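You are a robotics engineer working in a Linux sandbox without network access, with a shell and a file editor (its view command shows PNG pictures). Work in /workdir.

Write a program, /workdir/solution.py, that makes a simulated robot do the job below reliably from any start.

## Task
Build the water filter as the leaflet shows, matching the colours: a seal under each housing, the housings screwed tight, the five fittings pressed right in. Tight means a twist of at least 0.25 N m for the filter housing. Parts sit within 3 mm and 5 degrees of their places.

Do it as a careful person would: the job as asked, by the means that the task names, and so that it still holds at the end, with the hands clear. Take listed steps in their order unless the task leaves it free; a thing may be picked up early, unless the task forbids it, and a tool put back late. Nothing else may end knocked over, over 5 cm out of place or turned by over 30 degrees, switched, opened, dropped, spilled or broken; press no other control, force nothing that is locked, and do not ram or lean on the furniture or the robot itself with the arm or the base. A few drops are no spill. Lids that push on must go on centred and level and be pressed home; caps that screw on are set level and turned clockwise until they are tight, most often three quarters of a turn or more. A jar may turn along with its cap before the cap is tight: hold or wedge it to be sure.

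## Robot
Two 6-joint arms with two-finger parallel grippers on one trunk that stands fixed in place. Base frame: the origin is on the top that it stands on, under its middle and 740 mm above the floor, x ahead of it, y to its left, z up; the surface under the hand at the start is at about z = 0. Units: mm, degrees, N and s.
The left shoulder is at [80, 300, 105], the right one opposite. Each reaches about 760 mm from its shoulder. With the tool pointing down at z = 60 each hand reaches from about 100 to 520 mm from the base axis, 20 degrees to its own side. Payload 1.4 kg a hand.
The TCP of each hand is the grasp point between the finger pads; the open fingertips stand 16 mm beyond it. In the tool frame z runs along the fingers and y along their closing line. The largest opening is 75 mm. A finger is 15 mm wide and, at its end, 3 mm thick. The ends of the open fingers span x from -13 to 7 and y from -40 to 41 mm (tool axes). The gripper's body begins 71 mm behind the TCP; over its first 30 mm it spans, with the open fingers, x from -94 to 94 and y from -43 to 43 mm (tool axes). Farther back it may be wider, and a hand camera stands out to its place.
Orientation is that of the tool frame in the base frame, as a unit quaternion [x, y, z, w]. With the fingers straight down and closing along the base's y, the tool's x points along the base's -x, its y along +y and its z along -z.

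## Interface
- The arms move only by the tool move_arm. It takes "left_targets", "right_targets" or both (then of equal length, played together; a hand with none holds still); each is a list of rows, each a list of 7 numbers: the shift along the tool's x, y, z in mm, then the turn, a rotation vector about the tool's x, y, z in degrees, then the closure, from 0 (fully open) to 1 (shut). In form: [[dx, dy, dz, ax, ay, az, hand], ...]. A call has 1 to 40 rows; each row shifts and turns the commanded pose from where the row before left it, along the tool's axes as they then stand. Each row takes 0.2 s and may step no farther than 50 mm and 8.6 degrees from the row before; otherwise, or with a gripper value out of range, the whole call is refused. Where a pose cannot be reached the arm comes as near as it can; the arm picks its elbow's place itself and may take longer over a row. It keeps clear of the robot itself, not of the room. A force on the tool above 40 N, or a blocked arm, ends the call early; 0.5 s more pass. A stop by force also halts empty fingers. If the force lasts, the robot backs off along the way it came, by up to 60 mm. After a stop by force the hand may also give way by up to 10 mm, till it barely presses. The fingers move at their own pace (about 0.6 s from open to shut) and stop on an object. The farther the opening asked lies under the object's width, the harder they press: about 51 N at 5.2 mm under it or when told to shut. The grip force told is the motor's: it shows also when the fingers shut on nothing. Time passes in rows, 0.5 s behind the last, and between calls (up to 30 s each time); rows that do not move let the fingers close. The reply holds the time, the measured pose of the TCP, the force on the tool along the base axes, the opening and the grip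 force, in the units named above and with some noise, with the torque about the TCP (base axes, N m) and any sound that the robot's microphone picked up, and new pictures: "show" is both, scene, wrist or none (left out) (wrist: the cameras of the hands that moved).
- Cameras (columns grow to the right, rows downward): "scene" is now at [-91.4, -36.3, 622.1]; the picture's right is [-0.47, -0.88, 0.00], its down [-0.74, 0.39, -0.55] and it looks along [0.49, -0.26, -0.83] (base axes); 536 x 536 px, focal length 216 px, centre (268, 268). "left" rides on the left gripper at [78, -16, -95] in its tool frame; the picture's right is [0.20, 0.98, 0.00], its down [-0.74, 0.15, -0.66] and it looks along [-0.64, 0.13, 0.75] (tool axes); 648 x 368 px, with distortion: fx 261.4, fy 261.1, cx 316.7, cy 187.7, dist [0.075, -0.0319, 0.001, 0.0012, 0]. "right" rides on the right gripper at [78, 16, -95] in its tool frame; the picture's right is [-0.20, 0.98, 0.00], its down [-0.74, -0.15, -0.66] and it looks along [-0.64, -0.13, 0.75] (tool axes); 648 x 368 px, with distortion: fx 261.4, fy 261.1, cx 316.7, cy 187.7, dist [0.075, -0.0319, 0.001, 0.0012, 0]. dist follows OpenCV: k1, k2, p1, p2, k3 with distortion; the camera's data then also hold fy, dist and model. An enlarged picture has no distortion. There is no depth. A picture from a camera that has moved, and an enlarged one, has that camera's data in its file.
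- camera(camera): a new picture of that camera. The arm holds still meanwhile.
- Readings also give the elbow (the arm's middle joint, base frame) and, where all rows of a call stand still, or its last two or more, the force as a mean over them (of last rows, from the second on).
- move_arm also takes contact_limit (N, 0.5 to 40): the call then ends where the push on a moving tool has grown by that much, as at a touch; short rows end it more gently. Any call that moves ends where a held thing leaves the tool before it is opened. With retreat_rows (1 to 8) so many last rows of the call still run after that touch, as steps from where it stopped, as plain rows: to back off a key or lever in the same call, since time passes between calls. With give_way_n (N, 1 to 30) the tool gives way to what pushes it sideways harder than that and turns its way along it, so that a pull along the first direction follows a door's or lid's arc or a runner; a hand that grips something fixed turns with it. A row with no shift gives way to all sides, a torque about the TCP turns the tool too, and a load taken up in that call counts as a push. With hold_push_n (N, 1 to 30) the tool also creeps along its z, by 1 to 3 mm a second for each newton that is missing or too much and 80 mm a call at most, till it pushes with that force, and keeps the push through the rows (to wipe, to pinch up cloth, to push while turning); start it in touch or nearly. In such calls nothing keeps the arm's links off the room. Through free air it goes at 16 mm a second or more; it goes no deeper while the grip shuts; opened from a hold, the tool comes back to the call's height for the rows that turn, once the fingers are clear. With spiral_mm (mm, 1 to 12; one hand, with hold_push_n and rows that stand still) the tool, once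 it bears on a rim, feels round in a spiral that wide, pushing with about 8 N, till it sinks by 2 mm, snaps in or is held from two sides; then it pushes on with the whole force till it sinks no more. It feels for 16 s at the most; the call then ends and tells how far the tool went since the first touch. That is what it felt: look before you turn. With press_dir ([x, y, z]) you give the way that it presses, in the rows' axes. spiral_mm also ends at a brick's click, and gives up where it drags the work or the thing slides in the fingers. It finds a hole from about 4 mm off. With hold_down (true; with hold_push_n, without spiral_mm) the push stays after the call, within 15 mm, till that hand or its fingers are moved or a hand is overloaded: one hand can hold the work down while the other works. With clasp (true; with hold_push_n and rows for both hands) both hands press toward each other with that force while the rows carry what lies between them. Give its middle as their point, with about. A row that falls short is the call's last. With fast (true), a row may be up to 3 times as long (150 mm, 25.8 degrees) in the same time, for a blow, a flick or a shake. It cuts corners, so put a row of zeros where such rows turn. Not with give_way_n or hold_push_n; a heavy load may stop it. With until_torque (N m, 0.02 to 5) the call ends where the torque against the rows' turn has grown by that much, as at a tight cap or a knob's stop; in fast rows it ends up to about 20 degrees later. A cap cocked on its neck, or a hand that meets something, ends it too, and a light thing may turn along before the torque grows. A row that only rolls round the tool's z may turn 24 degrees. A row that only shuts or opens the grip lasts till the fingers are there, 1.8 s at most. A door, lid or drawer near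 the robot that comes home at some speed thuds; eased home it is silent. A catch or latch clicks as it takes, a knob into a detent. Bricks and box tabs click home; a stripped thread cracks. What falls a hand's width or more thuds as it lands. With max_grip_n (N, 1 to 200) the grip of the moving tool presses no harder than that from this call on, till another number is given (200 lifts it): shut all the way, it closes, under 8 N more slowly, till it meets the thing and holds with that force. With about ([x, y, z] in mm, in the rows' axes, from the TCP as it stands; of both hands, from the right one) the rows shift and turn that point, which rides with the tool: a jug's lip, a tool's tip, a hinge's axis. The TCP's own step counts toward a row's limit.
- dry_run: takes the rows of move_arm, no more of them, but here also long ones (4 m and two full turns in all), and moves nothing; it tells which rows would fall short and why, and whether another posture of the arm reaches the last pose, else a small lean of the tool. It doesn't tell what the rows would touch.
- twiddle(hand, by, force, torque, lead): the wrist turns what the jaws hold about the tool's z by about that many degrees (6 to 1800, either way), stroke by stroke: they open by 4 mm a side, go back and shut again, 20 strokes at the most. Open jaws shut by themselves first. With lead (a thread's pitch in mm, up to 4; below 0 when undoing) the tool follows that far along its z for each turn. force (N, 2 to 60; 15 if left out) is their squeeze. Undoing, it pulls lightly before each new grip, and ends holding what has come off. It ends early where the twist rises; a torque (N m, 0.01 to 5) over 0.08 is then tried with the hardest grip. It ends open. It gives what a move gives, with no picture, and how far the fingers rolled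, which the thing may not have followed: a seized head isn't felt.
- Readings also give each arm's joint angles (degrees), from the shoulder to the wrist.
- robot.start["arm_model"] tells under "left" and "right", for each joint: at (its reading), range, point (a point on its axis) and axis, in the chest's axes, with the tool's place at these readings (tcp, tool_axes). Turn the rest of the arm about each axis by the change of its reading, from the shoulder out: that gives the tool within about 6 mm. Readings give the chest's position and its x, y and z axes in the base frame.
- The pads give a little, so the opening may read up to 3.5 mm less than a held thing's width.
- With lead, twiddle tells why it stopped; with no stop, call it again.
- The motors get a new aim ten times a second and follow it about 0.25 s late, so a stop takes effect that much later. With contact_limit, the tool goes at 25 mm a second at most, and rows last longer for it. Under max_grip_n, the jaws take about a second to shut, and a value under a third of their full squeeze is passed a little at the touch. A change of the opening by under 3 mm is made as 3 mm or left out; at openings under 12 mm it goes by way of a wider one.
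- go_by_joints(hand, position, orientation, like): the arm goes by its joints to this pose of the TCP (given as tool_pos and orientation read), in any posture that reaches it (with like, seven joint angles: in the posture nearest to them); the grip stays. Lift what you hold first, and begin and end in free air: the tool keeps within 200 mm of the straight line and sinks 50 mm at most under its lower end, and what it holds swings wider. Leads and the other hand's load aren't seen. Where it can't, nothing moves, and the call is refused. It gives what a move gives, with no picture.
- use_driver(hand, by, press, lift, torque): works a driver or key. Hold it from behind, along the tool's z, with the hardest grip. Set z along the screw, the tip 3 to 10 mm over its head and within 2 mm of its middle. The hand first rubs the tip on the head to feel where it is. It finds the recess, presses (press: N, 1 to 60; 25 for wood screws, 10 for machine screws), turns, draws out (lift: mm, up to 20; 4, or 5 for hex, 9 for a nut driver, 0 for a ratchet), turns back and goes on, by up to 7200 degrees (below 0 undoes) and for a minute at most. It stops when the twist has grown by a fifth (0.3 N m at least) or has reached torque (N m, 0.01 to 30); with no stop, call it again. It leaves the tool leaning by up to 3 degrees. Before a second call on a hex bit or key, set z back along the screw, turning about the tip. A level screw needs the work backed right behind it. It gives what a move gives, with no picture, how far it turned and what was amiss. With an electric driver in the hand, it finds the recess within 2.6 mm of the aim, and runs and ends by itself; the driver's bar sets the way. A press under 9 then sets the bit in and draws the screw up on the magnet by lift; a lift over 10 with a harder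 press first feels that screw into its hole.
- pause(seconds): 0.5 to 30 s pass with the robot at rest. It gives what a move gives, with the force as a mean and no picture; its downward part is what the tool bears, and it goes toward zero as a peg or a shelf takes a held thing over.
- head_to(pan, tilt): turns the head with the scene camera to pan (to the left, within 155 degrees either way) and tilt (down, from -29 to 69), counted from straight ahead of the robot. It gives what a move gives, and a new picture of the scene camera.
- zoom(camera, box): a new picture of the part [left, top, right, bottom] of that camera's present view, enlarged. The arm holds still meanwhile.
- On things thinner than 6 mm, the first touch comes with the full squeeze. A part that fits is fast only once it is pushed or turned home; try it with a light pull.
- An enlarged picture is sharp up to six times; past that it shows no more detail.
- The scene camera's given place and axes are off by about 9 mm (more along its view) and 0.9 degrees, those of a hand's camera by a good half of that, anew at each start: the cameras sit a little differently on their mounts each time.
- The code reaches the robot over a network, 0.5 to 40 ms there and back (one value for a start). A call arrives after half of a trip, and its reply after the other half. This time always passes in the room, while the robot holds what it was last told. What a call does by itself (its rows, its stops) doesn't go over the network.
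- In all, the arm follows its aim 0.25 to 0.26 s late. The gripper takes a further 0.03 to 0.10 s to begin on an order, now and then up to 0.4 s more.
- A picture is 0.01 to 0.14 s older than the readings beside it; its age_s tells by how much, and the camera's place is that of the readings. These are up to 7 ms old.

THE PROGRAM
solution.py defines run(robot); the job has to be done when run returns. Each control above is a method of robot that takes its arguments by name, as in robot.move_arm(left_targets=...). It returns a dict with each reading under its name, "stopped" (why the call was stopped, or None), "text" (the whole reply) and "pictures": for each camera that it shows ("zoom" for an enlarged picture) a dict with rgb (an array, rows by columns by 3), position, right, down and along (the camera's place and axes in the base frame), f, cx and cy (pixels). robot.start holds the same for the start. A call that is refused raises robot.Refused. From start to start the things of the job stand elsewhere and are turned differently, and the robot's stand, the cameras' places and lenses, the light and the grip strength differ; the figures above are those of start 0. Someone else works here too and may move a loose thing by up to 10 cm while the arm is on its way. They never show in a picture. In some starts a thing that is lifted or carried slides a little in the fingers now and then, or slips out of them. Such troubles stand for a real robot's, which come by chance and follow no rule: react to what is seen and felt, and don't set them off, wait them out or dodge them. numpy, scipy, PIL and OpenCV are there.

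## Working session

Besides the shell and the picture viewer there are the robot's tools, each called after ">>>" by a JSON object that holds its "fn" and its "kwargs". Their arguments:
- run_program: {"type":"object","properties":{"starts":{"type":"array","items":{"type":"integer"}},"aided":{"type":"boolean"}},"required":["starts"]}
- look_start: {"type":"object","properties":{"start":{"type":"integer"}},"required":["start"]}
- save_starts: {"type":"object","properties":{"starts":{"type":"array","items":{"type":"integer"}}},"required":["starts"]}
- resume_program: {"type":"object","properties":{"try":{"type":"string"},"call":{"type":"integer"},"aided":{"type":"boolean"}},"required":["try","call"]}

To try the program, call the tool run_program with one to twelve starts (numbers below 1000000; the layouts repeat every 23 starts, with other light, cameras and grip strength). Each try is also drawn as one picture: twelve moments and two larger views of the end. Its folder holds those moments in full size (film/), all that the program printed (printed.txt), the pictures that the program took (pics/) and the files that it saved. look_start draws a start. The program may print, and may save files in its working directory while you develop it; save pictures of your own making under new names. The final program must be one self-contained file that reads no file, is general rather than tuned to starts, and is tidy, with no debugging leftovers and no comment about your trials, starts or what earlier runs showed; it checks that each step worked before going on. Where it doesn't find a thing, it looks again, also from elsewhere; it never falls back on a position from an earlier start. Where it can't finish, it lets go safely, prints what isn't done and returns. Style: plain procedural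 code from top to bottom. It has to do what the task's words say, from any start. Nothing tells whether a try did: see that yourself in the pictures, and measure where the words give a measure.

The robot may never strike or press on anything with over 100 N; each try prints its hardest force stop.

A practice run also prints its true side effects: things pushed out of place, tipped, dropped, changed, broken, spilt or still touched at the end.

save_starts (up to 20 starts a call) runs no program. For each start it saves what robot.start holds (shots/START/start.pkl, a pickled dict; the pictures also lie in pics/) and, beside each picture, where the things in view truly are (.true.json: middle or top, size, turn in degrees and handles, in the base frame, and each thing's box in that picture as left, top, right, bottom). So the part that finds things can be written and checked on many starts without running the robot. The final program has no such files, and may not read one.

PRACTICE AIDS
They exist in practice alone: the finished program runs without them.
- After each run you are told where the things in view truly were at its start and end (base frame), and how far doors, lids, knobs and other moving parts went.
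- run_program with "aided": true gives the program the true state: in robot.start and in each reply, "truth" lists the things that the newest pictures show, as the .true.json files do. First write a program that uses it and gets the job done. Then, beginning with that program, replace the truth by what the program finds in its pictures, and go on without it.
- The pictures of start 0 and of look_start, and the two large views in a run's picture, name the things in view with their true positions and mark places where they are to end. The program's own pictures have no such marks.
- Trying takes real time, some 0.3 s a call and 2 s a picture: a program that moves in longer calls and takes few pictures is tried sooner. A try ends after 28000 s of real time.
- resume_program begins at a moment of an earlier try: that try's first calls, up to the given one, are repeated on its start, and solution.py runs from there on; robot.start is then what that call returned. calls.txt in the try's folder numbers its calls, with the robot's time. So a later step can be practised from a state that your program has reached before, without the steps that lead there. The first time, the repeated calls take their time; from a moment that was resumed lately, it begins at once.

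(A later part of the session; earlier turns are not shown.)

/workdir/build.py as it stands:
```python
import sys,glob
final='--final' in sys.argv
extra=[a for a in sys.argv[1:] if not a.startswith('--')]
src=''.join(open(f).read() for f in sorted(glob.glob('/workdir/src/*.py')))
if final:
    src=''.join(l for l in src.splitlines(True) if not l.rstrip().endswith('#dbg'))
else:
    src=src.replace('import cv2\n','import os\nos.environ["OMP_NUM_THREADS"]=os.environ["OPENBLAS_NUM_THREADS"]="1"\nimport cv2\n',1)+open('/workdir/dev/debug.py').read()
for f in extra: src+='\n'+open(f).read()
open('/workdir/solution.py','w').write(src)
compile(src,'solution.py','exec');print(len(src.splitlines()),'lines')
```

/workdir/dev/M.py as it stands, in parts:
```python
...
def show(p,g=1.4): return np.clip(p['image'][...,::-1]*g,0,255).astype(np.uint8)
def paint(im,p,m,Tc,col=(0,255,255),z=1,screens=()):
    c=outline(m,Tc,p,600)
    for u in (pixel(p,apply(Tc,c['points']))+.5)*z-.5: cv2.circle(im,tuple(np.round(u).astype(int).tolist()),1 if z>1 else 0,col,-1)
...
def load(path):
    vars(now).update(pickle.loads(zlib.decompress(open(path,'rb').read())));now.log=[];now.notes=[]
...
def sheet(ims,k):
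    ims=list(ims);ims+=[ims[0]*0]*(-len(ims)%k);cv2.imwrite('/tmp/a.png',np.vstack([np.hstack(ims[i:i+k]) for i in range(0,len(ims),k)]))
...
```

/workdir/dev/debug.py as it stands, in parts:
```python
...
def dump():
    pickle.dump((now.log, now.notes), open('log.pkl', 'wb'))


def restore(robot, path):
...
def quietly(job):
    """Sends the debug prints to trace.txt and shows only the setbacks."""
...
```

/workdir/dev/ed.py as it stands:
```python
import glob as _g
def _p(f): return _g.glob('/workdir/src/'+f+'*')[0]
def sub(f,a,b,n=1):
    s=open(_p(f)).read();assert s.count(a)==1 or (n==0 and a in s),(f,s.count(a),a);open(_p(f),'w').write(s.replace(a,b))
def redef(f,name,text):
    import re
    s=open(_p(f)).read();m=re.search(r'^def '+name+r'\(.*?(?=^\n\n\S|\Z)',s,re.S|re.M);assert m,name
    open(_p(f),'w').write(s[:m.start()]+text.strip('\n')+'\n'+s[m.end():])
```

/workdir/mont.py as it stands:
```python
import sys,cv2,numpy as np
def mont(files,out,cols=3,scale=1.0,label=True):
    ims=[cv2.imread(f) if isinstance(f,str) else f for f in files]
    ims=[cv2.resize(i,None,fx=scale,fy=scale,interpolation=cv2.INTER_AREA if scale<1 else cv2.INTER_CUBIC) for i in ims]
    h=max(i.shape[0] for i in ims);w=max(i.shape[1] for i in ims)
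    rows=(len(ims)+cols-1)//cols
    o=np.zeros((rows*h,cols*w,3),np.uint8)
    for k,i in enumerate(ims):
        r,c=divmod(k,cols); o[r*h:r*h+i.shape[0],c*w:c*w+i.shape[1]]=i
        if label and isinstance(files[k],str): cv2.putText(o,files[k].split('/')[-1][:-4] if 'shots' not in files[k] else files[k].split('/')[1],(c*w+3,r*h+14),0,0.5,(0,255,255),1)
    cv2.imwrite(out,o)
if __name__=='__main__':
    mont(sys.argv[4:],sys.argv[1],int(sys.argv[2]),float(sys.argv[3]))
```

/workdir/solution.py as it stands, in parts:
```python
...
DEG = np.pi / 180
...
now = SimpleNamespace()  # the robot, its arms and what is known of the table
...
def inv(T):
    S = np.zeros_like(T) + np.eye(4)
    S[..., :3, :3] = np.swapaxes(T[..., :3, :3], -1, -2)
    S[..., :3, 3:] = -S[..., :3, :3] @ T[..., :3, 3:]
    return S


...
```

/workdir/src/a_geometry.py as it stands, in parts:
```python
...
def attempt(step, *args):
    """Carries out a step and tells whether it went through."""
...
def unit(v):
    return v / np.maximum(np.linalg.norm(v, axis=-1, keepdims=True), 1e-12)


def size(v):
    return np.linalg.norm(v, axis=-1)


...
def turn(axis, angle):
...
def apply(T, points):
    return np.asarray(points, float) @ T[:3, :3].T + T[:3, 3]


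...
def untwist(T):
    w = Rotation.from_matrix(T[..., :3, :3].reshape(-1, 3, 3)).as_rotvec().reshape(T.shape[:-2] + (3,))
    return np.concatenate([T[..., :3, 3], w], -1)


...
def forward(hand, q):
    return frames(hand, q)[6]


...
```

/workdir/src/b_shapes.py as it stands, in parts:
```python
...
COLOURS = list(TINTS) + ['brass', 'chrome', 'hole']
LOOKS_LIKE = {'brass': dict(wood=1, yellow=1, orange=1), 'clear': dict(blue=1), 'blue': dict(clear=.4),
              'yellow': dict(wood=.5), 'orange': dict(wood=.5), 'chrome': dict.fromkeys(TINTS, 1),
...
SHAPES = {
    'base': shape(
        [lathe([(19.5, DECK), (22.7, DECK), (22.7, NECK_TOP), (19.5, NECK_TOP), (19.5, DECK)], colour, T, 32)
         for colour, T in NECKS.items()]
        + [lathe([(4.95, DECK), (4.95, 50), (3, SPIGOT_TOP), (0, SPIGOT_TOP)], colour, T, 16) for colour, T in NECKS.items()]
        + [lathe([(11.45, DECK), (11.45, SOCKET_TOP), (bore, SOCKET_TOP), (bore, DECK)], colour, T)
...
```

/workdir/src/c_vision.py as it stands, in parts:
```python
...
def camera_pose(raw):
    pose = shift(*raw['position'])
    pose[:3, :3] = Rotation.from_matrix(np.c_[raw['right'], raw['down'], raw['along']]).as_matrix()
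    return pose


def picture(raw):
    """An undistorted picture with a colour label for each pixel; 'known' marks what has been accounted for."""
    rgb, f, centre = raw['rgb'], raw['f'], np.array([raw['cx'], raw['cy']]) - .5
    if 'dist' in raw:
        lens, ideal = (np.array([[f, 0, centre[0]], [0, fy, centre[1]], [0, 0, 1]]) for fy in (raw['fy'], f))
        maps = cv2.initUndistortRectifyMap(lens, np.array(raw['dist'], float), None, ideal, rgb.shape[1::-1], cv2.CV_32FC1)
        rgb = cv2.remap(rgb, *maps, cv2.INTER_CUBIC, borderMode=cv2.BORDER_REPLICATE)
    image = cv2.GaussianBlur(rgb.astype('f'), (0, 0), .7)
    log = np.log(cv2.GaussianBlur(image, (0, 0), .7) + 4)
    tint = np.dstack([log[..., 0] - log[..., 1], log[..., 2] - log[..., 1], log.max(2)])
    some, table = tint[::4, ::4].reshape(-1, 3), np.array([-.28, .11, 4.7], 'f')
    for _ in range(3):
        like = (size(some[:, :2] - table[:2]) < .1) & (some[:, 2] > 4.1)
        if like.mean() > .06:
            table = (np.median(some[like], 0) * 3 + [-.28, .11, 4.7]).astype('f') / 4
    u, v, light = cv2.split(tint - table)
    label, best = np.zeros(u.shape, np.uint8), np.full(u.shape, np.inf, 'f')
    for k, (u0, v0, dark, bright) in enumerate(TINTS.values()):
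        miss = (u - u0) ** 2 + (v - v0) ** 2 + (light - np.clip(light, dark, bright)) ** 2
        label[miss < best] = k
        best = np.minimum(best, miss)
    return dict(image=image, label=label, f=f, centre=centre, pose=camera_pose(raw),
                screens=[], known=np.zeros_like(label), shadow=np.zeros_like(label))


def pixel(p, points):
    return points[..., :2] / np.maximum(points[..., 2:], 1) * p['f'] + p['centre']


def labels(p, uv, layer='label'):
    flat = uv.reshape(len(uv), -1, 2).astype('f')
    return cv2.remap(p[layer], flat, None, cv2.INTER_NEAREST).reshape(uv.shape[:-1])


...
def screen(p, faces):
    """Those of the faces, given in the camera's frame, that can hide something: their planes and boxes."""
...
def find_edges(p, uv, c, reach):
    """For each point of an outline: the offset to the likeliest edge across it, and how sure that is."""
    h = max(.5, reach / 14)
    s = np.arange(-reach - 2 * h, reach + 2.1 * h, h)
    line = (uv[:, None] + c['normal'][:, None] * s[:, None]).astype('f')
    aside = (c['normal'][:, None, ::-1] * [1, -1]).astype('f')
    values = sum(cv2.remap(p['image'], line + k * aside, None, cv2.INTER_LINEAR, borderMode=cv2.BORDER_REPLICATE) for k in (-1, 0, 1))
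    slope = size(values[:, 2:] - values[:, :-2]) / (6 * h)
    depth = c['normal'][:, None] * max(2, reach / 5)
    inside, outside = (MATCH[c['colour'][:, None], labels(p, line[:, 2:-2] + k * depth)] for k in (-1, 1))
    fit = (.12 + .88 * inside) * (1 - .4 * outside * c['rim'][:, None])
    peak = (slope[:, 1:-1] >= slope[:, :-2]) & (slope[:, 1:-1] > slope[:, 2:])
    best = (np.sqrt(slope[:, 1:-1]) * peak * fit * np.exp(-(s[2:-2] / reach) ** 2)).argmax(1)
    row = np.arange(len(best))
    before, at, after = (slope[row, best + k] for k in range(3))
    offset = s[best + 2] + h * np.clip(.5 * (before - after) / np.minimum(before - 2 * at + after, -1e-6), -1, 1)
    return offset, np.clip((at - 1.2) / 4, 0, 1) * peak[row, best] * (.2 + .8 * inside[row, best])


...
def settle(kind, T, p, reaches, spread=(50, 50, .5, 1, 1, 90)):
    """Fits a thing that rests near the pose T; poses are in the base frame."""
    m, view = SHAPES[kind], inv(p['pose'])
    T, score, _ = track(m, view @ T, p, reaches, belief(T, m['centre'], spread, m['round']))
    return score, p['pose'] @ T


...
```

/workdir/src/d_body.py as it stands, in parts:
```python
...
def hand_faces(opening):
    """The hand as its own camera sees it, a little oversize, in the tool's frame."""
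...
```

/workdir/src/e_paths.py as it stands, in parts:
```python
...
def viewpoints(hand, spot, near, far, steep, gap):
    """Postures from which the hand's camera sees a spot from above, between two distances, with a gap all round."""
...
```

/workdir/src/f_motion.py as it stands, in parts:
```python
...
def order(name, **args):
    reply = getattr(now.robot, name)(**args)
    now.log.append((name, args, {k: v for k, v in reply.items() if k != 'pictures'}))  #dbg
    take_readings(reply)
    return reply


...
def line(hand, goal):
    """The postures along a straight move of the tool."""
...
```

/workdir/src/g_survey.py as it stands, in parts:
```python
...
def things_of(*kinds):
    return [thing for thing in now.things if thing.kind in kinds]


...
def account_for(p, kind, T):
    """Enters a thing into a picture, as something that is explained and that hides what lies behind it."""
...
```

View /tmp/a.png

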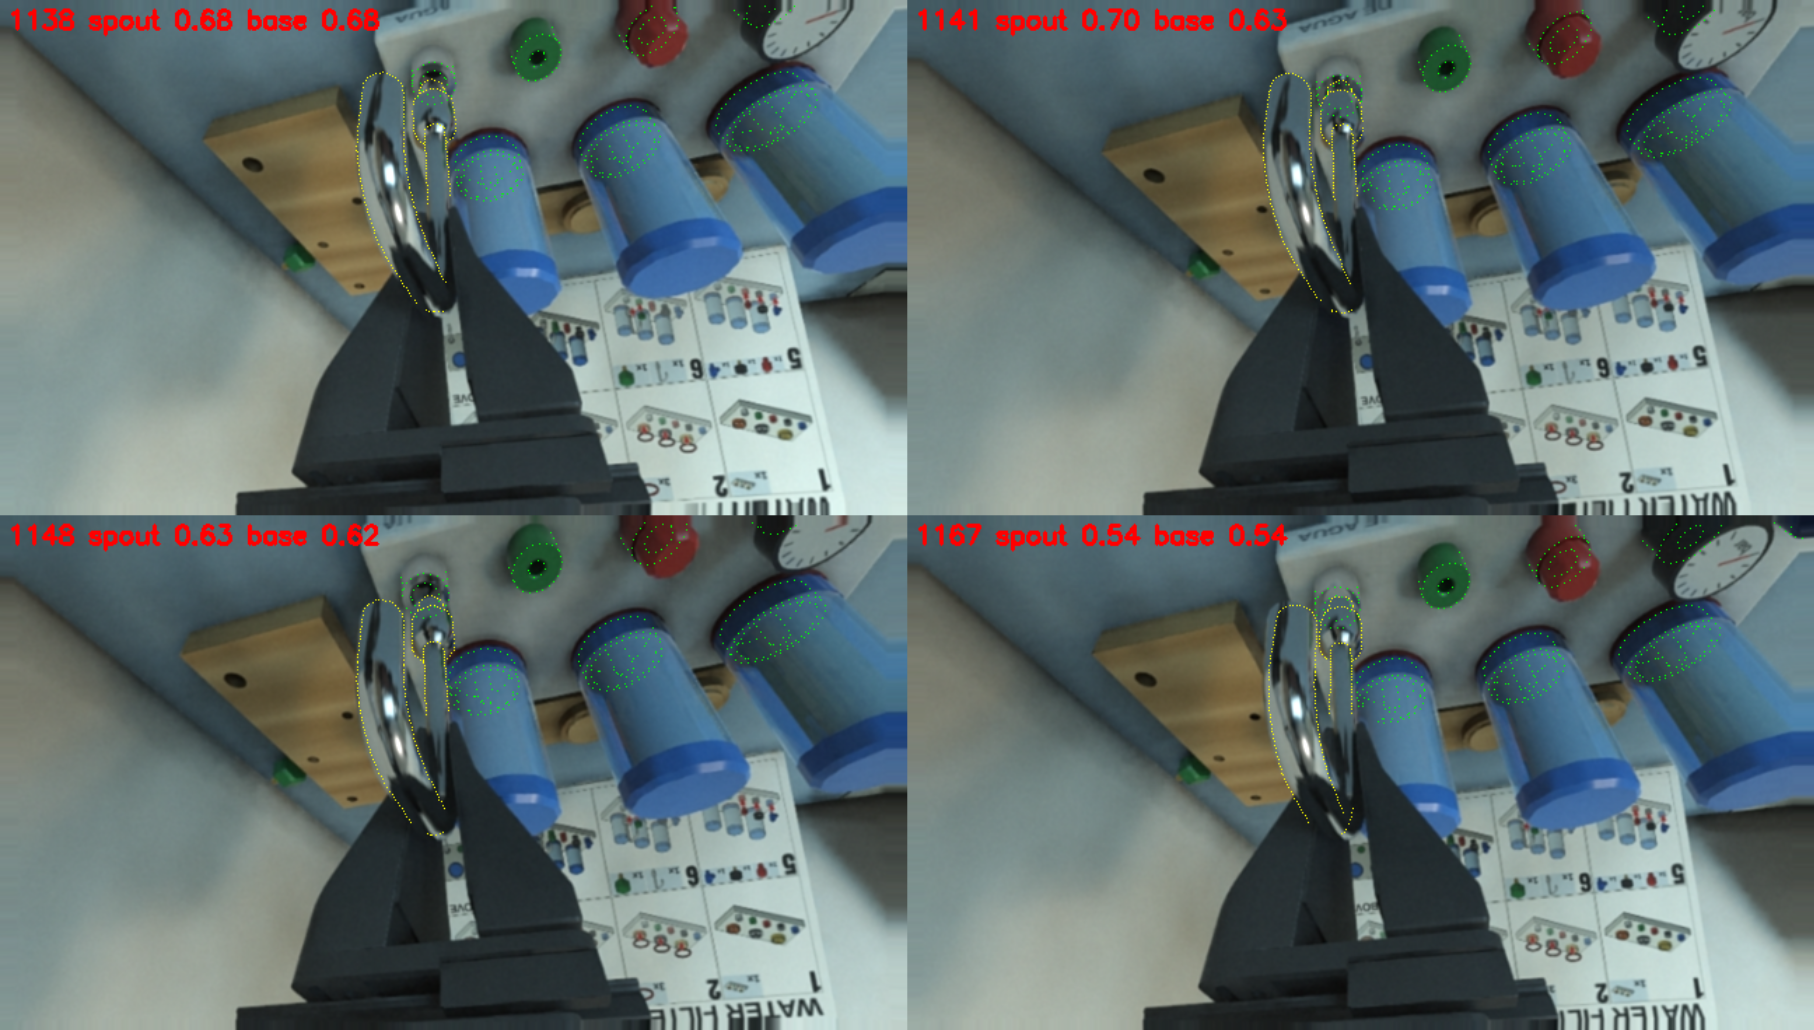

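```bash
cd /workdir; python - <<'E'
import json,glob
for f in sorted(glob.glob('shots/*/pics/000_scene.true.json'))[:6]:
    d=json.load(open(f));d=d if isinstance(d,list) else d.get('things',d)
    for t in d:
        if 'spout' in t['name']: print(f[6:9],t)
for t in d: print(t['name'],t.get('size'))
E
python dev/fits.py 038 1128 1134 1178 1182
```

```text
0/p {'name': 'swan spout', 'centre': [258.0, -560.0, 75.0], 'size': [20.0, 75.0, 136.0], 'yaw': -90.0, 'tilt': 3, 'foot_top_z': [5.0, 145.0], 'box': [341, 206, 367, 230]}
1/p {'name': 'swan spout', 'centre': [242.0, -347.0, 75.0], 'size': [20.0, 75.0, 136.0], 'yaw': -99.0, 'tilt': 3, 'foot_top_z': [6.0, 145.0], 'box': [348, 232, 373, 258]}
10/ {'name': 'swan spout', 'centre': [258.0, -560.0, 75.0], 'size': [20.0, 75.0, 136.0], 'yaw': -90.0, 'tilt': 3, 'foot_top_z': [6.0, 145.0], 'box': [339, 162, 367, 191]}
11/ {'name': 'swan spout', 'centre': [258.0, -360.0, 75.0], 'size': [20.0, 75.0, 136.0], 'yaw': -90.0, 'tilt': 3, 'foot_top_z': [5.0, 145.0], 'box': [359, 256, 380, 278]}
13/ {'name': 'swan spout', 'centre': [286.0, -355.0, 75.0], 'size': [20.0, 75.0, 136.0], 'yaw': -84.0, 'tilt': 3, 'foot_top_z': [6.0, 145.0], 'box': [367, 187, 402, 217]}
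filter base [270.0, 136.0, 53.0]
seal ring [58.0, 58.0, 5.0]
sediment cartridge [36.0, 36.0, 95.0]
seal ring [58.0, 58.0, 5.0]
carbon cartridge [36.0, 36.0, 95.0]
seal ring [58.0, 58.0, 5.0]
resin cartridge [36.0, 36.0, 95.0]
filter housing [57.0, 57.0, 106.0]
filter housing [57.0, 57.0, 106.0]
filter housing [57.0, 57.0, 106.0]
inlet elbow [18.0, 33.0, 41.0]
pressure gauge [34.0, 34.0, 37.0]
drain bung [21.0, 21.0, 32.0]
tap knob [30.0, 30.0, 38.0]
swan spout [20.0, 75.0, 136.0]
pilot nozzle [15.0, 15.0, 60.0]
```

View /tmp/a.png

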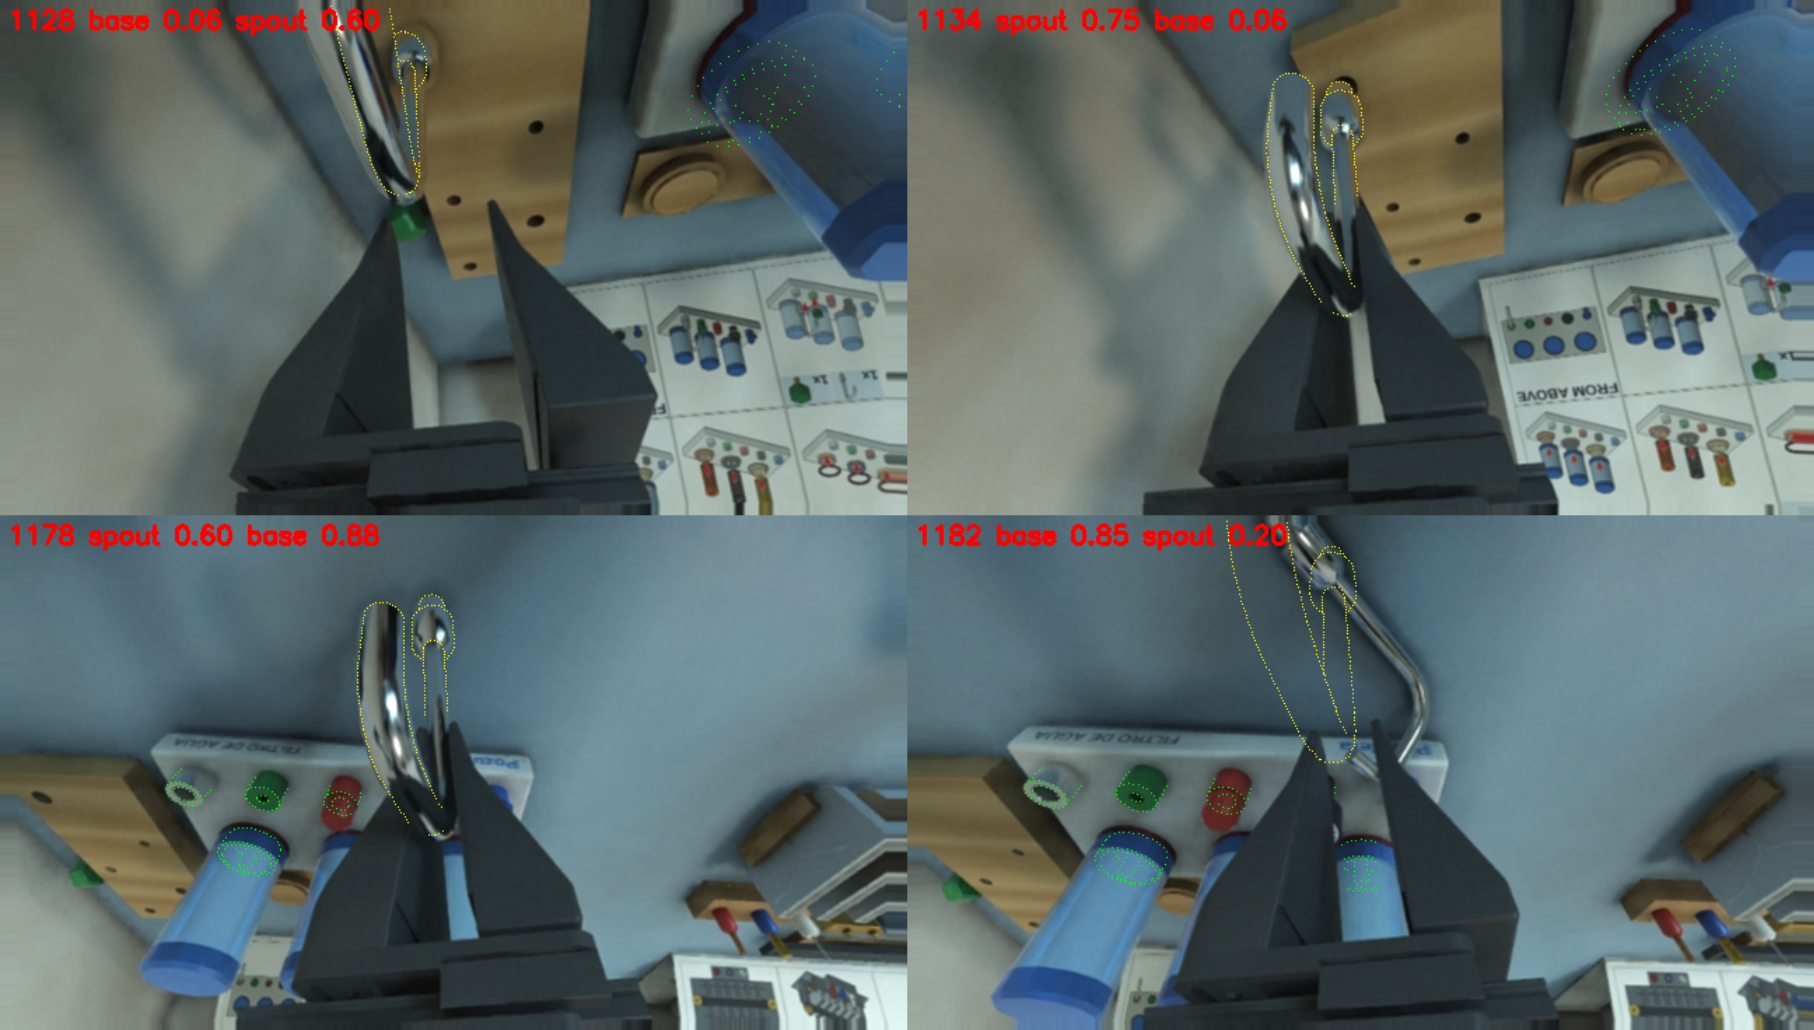

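```bash
cd /workdir; cat > /tmp/r.py <<'E'
def go(robot):
    restore(robot,'/workdir/runs/034_start22/state_1044.pkl')
    hand='right';arm=now.arms[hand];t=things_of('spout')[0];c=apply(t.pose,(0,-25,70));out=[]
    choice=np.concatenate([viewpoints(hand,c,170,260,85*DEG,25) for _ in range(6)])
    eyes=(forward(hand,choice)@arm.eye)[:,:3,3];dirs=unit(eyes-c);got=[dirs[:,2].argmin()]
    for _ in range(11): got.append(np.min([size(dirs-dirs[g]) for g in got],0).argmax())
    for g in got:
        if attempt(travel,hand,choice[g]):
            raw=order('camera',camera=hand)['pictures'][hand];p=picture(raw);p['pose']=arm.tool@arm.eye
            uv=pixel(p,apply(inv(p['pose'])@t.pose,SHAPES['spout']['dots']));m=(uv.min(0)+uv.max(0))/2;w=min(np.ptp(uv,axis=0).max()/2+25,180)
            m=np.clip(m,w,np.array([648,368])-w)
            z=order('zoom',camera=hand,box=[int(m[0]-w),int(m[1]-w),int(m[0]+w),int(m[1]+w)])['pictures']['zoom']
            out.append((raw,z,p['pose'],arm.opening,arm.eye))
    pickle.dump((out,t.pose,things_of('rack')[0].pose,now.base),open('views.pkl','wb'))
def run(robot):
    quietly(lambda: go(robot))
E
python build.py /tmp/r.py
```

```text
2095 lines
```

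>>> {"fn": "resume_program", "kwargs": {"try": "034_start22", "call": 1044}}

```text
start 22: the program ran to its end; ended at 2324 s after 36 calls; force stops 0; side effects: none; picture: runs/039_start22/film.png
truly, at the start (base frame, mm): filter base middle [293.0, -115.0, 27.0], turned -90.0 degrees; seal ring middle [426.0, -28.0, 19.0], turned 90.0 degrees; sediment cartridge middle [138.0, -73.0, 48.0], turned 131.0 degrees; seal ring middle [426.0, -115.0, 19.0], turned 90.0 degrees; carbon cartridge middle [512.0, 23.0, 48.0], turned 30.0 degrees; seal ring middle [426.0, -202.0, 19.0], turned 90.0 degrees; resin cartridge middle [273.0, 86.0, 48.0], turned -132.0 degrees; filter housing middle [144.0, 61.0, 28.0], turned -22.0 degrees; filter housing middle [362.0, 106.0, 28.0], turned 146.0 degrees; filter housing middle [475.0, 154.0, 28.0], turned 40.0 degrees; inlet elbow middle [499.0, -261.0, 8.0], turned -90.0 degrees; pressure gauge middle [609.0, -357.0, 19.0], turned -109.0 degrees; drain bung middle [494.0, -111.0, 11.0], turned -88.0 degrees; tap knob middle [413.0, -408.0, 15.0], turned -66.0 degrees; swan spout middle [258.0, -360.0, 75.0], turned -90.0 degrees; pilot nozzle middle [398.0, 300.0, 38.0], turned 90.0 degrees
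truly, at the end (base frame, mm): filter base middle [293.0, -114.0, 27.0], turned -90.0 degrees; sediment cartridge middle [322.0, -27.0, 78.0], turned 91.0 degrees; carbon cartridge middle [322.0, -114.0, 78.0], turned 24.0 degrees; resin cartridge middle [323.0, -201.0, 78.0], turned -48.0 degrees; filter housing middle [323.0, -114.0, 88.0], turned 176.0 degrees; filter housing middle [322.0, -27.0, 88.0], turned 54.0 degrees; filter housing middle [323.0, -201.0, 88.0], turned -79.0 degrees; inlet elbow middle [499.0, -261.0, 8.0], turned -90.0 degrees; pressure gauge middle [246.0, -60.0, 52.0], turned -126.0 degrees; drain bung middle [247.0, -114.0, 49.0], turned -156.0 degrees; tap knob middle [413.0, -408.0, 15.0], turned -66.0 degrees; swan spout middle [258.0, -360.0, 75.0], turned -90.0 degrees; fittings block middle [373.0, -330.0, 12.0], turned -90.0 degrees; seal board middle [424.0, -113.0, 9.0], turned -90.0 degrees
 calls 1080 cpu 4
```

```bash
cd /workdir; cat > dev/s1.py <<'E'
exec(open('/workdir/dev/M.py').read())
out,TS,TR,TB=pickle.load(open('runs/039_start22/views.pkl','rb'));m=SHAPES['spout'];V=[];ims=[]
for raw,z,pose,op,eye in out:
    p=picture(raw);p['pose']=pose;p['screens'].append(screen(p,apply(inv(eye),hand_faces(op))))
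    account_for(p,'rack',TR)
    Z=picture(z);Z['pose']=pose@inv(camera_pose(raw))@camera_pose(z);Z['screens']=[screen(Z,apply(inv(Z['pose'])@pose@inv(eye),hand_faces(op)))];account_for(Z,'rack',TR)
    s,T=max((settle('spout',TS@turn(2,a*DEG),p,[10,6,4,2.5,1.5,1],(20,20,1.5,2,2,90)) for a in (-10,0,10)),key=lambda f:f[0])
    s2,T2=settle('spout',T,Z,[3,2,1.5,1],(20,20,1.5,2,2,90));V.append((p,Z,T2))
    print(f'{s:.2f} {s2:.2f}',untwist(inv(TS)@T)*[1,1,1,57,57,57],untwist(inv(TS)@T2)*[1,1,1,57,57,57],Z['image'].shape,Z['f'])
    im=show(Z,1.3);paint(im,Z,m,inv(Z['pose'])@T2);ims.append(cv2.resize(im,(480,480)))
sheet(ims,4);pickle.dump(V,open('/tmp/sp.pkl','wb'))
E
python dev/s1.py
```

```text
0.73 0.73 [ 8.94  1.91 -2.82  0.29 -1.95 -0.08] [10.62  3.06 -2.73  0.77 -3.19  4.55] (372, 648, 3) 457.9
0.80 0.77 [ 1.21  2.64 -0.28  0.77  0.17  0.58] [ 0.6   2.83 -0.72  0.73  0.38  0.45] (372, 648, 3) 665.0
0.69 0.56 [ 2.45 -1.51 -0.25 -0.35 -0.33 -7.71] [ 2.52 -1.62 -0.5  -0.51 -0.14 -8.58] (372, 648, 3) 631.4
0.66 0.74 [ 5.16  3.75 -1.42  1.42 -1.72  1.81] [ 8.9   9.42 -3.41  1.11 -1.66  4.36] (372, 648, 3) 541.8
0.71 0.75 [-3.3  -2.6  -0.79 -1.05  0.3  -4.37] [-1.72 -2.7  -1.84 -1.18  1.04 -3.69] (372, 648, 3) 463.7
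0.73 0.75 [-1.01 -4.12  0.57 -0.09 -0.77  0.21] [ 0.34 -3.11  0.18  0.13 -1.2   0.93] (372, 648, 3) 615.8
0.60 0.55 [ 4.53 -0.89 -0.16 -1.22  0.05 -1.37] [ 4.99 -0.38 -0.83 -1.18  0.68 -2.41] (372, 648, 3) 548.0
0.63 0.63 [ 2.22 -0.65  0.25 -0.67  0.28 -1.77] [ 1.68 -1.41  1.34 -0.83 -0.12 -1.56] (372, 648, 3) 646.4
0.60 0.65 [  9.21  -1.16  -2.03  -0.15  -2.41 -11.29] [13.02 -1.35 -3.11 -0.85 -3.09 -0.84] (372, 648, 3) 430.1
0.67 0.55 [  3.35  -2.27  -0.13  -0.61  -0.23 -11.37] [  2.59  -2.27   0.47  -0.49   0.37 -13.99] (372, 648, 3) 525.2
0.51 0.36 [-3.91 -0.9  -0.55 -1.66 -1.06 -3.72] [-2.48 -0.37 -1.4  -1.5  -1.09 -2.76] (372, 648, 3) 505.1
0.75 0.77 [ 5.    0.85 -1.3   1.24 -2.58  3.4 ] [ 5.83  0.85 -1.79  0.86 -2.74  4.5 ] (372, 648, 3) 462.7
```

View /tmp/a.png

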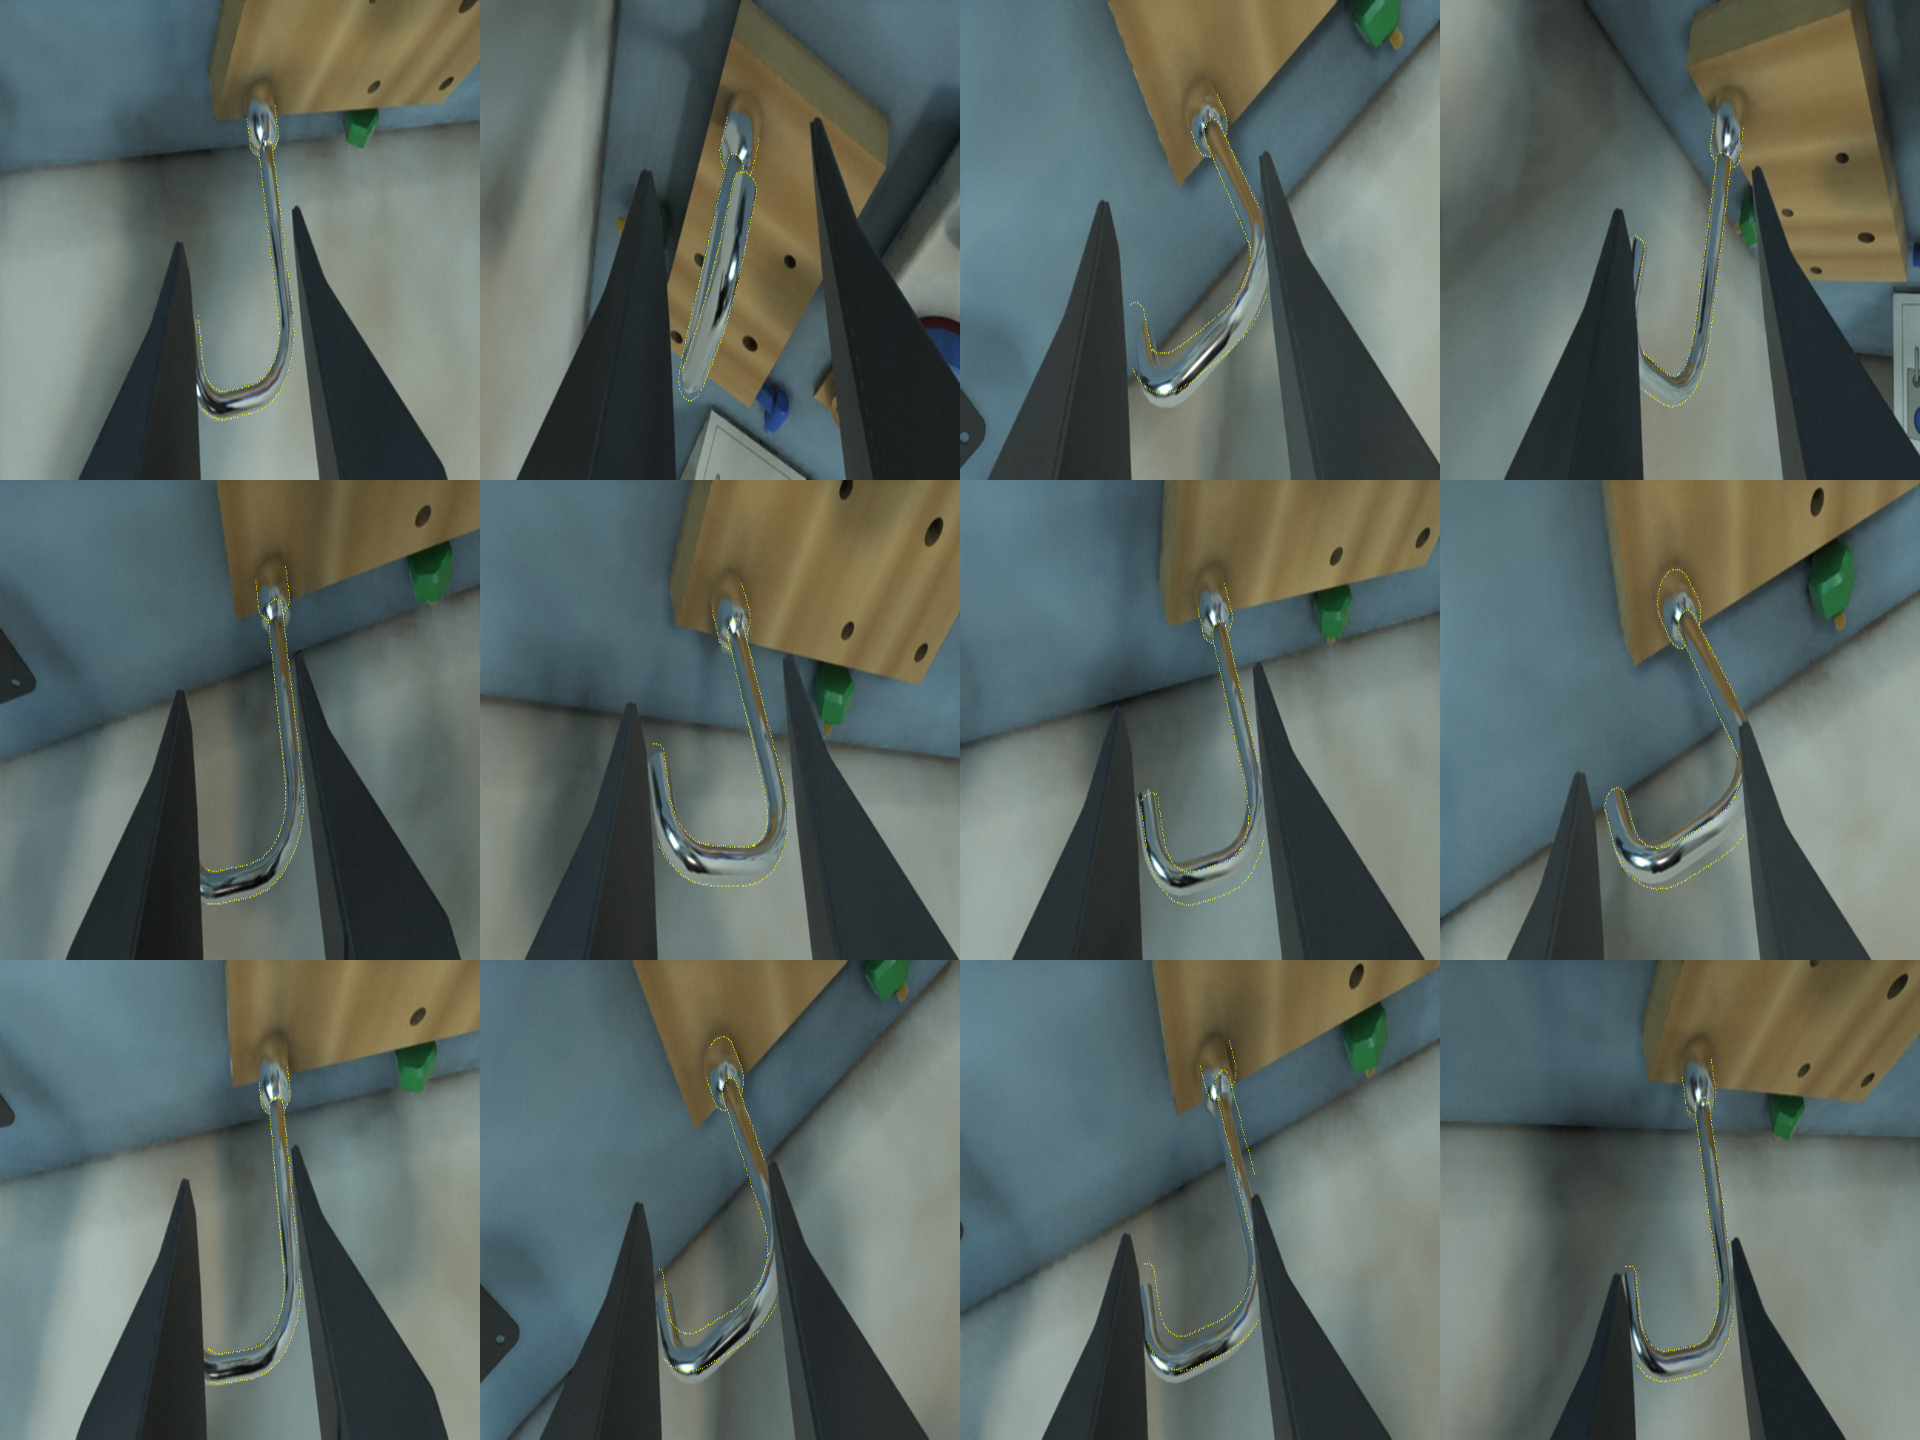

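```bash
cd /workdir; cat > /tmp/t.py <<'E'
exec(open('/workdir/dev/M.py').read())
V=pickle.load(open('/tmp/sp.pkl','rb'));ims=[]
for k in (1,5,6,9):
    p,Z,T=V[k];im=show(Z,1.3)[:,130:500];g=Z['image'];s=np.sqrt((cv2.Sobel(g,-1,1,0)**2+cv2.Sobel(g,-1,0,1)**2).sum(2))/8
    ims+=[im,np.repeat(np.clip(s*40,0,255).astype(np.uint8)[:,130:500,None],3,2)]
ims=[cv2.resize(i,None,fx=1.3,fy=1.3) for i in ims];sheet(ims,4)
E
python /tmp/t.py
```

```text
(no output)
```

View /tmp/a.png

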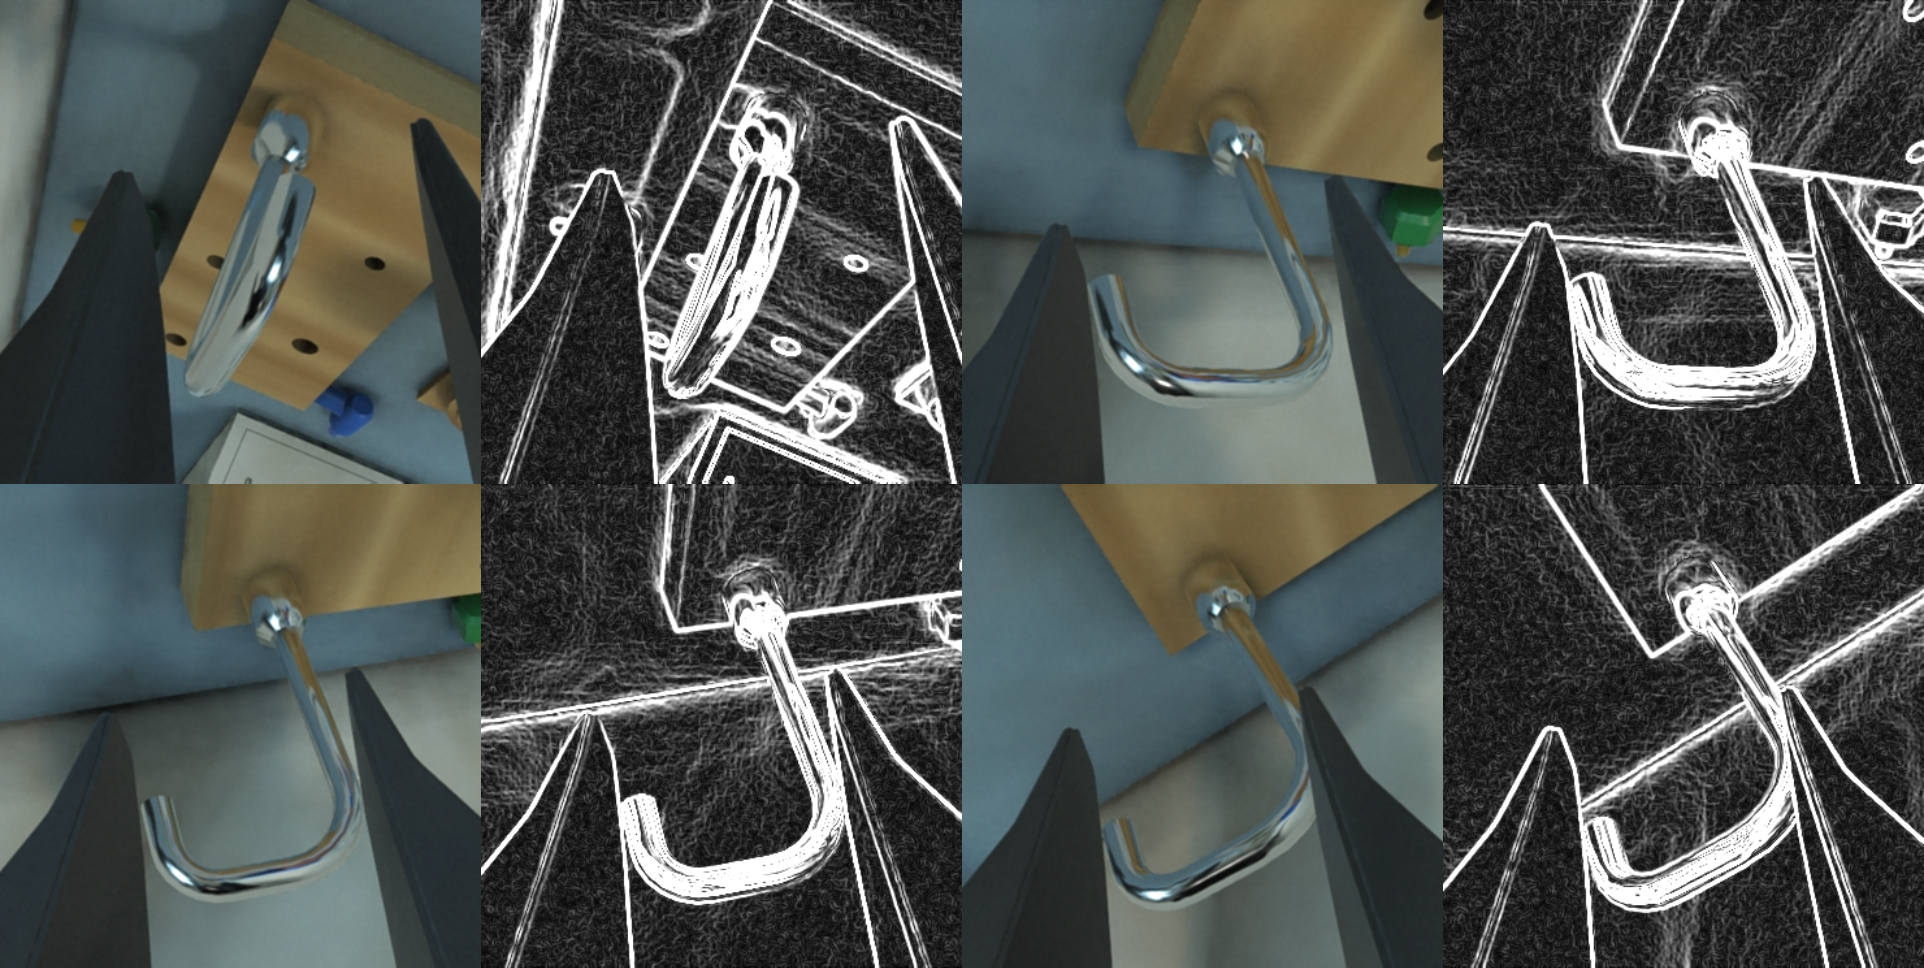

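```bash
cd /workdir; cat > /tmp/e.py <<'E'
exec(open('/workdir/dev/ed.py').read())
sub('c','''    return dict(image=image, label=label, f=f,''','''    steep = np.sqrt((cv2.Sobel(image, -1, 1, 0) ** 2 + cv2.Sobel(image, -1, 0, 1) ** 2).sum(2)) / 8
    busy = cv2.GaussianBlur(np.clip((steep - 1.5 * np.median(steep)) / 3, 0, 1), (0, 0), 1)
    return dict(image=image, label=label, busy=busy, f=f,''')
sub('c','''"""An undistorted picture with a colour label for each pixel; 'known' marks what has been accounted for."""''',
'''"""An undistorted picture with a colour label for each pixel; 'busy' marks edges and 'known' what has been accounted for."""''')
sub('c','''    peak = (slope[:, 1:-1] >= slope[:, :-2]) & (slope[:, 1:-1] > slope[:, 2:])
''','''    if c['colour'][0] == CHROME and c['colour'].min() == CHROME:
        inside, outside = (labels(p, line[:, 2:-2] + k * c['normal'][:, None] * 4, 'busy') for k in (-1, 1))
        fit = (.3 + inside) * (1.1 - outside) ** 2 * c['rim'][:, None] / np.sqrt(np.maximum(slope[:, 1:-1], 6))
        inside = (.5 + .5 * inside) * (1 - outside)
    peak = (slope[:, 1:-1] >= slope[:, :-2]) & (slope[:, 1:-1] > slope[:, 2:])
''')
sub('b',"LOOKS_LIKE = {","CHROME = COLOURS.index('chrome')\nLOOKS_LIKE = {")
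E
python /tmp/e.py; python dev/s1.py
```

```text
0.59 0.68 [ 2.77 -1.2  -2.32  0.02 -1.24  0.25] [ 3.32 -1.27 -3.15 -0.42 -1.25  0.13] (372, 648, 3) 457.9
0.32 0.56 [ 1.12  2.52 -0.36  0.66  0.28 -0.06] [ 1.74  1.49 -0.54  1.43 -0.06  0.45] (372, 648, 3) 665.0
0.39 0.49 [ 0.79 -1.68  0.12 -0.26 -0.59 -1.89] [ 3.88 -1.9  -0.62 -0.83 -2.26  0.87] (372, 648, 3) 631.4
0.49 0.56 [ 2.5   0.35 -1.1   1.06 -1.35  1.19] [ 7.14  7.66 -2.93  1.15 -1.29  1.92] (372, 648, 3) 541.8
0.56 0.59 [ 4.47 -1.66 -1.06 -0.31 -2.13 -3.17] [ 9.63 -1.92 -2.09 -0.72 -3.24 -1.99] (372, 648, 3) 463.7
0.53 0.55 [-1.01 -4.4  -0.14 -0.69 -0.5   0.09] [ 2.77 -0.9  -1.44  0.18 -1.28  1.07] (372, 648, 3) 615.8
0.53 0.59 [ 1.39 -1.43 -0.5   0.22 -1.72 -0.24] [ 7.05  0.18 -1.98  0.36 -3.1   2.33] (372, 648, 3) 548.0
0.47 0.57 [ 0.79 -2.18  0.11 -0.45 -1.28 -0.24] [ 5.03  0.17 -1.65  0.15 -2.5   2.08] (372, 648, 3) 646.4
0.54 0.58 [ 5.14 -2.13 -1.7  -0.29 -1.46 -8.72] [ 4.8  -3.01 -2.69 -1.16 -1.7  -2.27] (372, 648, 3) 430.1
0.56 0.54 [ 4.83 -2.29 -0.85 -0.68 -2.34 -0.22] [ 6.77 -2.8  -1.21 -1.17 -3.41  1.1 ] (372, 648, 3) 525.2
0.56 0.59 [ 4.42 -1.59 -0.48 -0.46 -2.64  0.22] [ 5.56 -1.34 -0.56 -0.26 -2.94  0.95] (372, 648, 3) 505.1
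0.59 0.65 [ 2.63 -1.2  -1.79  0.16 -1.2   0.78] [ 9.14  3.29 -3.29  0.17 -1.58  4.7 ] (372, 648, 3) 462.7
```

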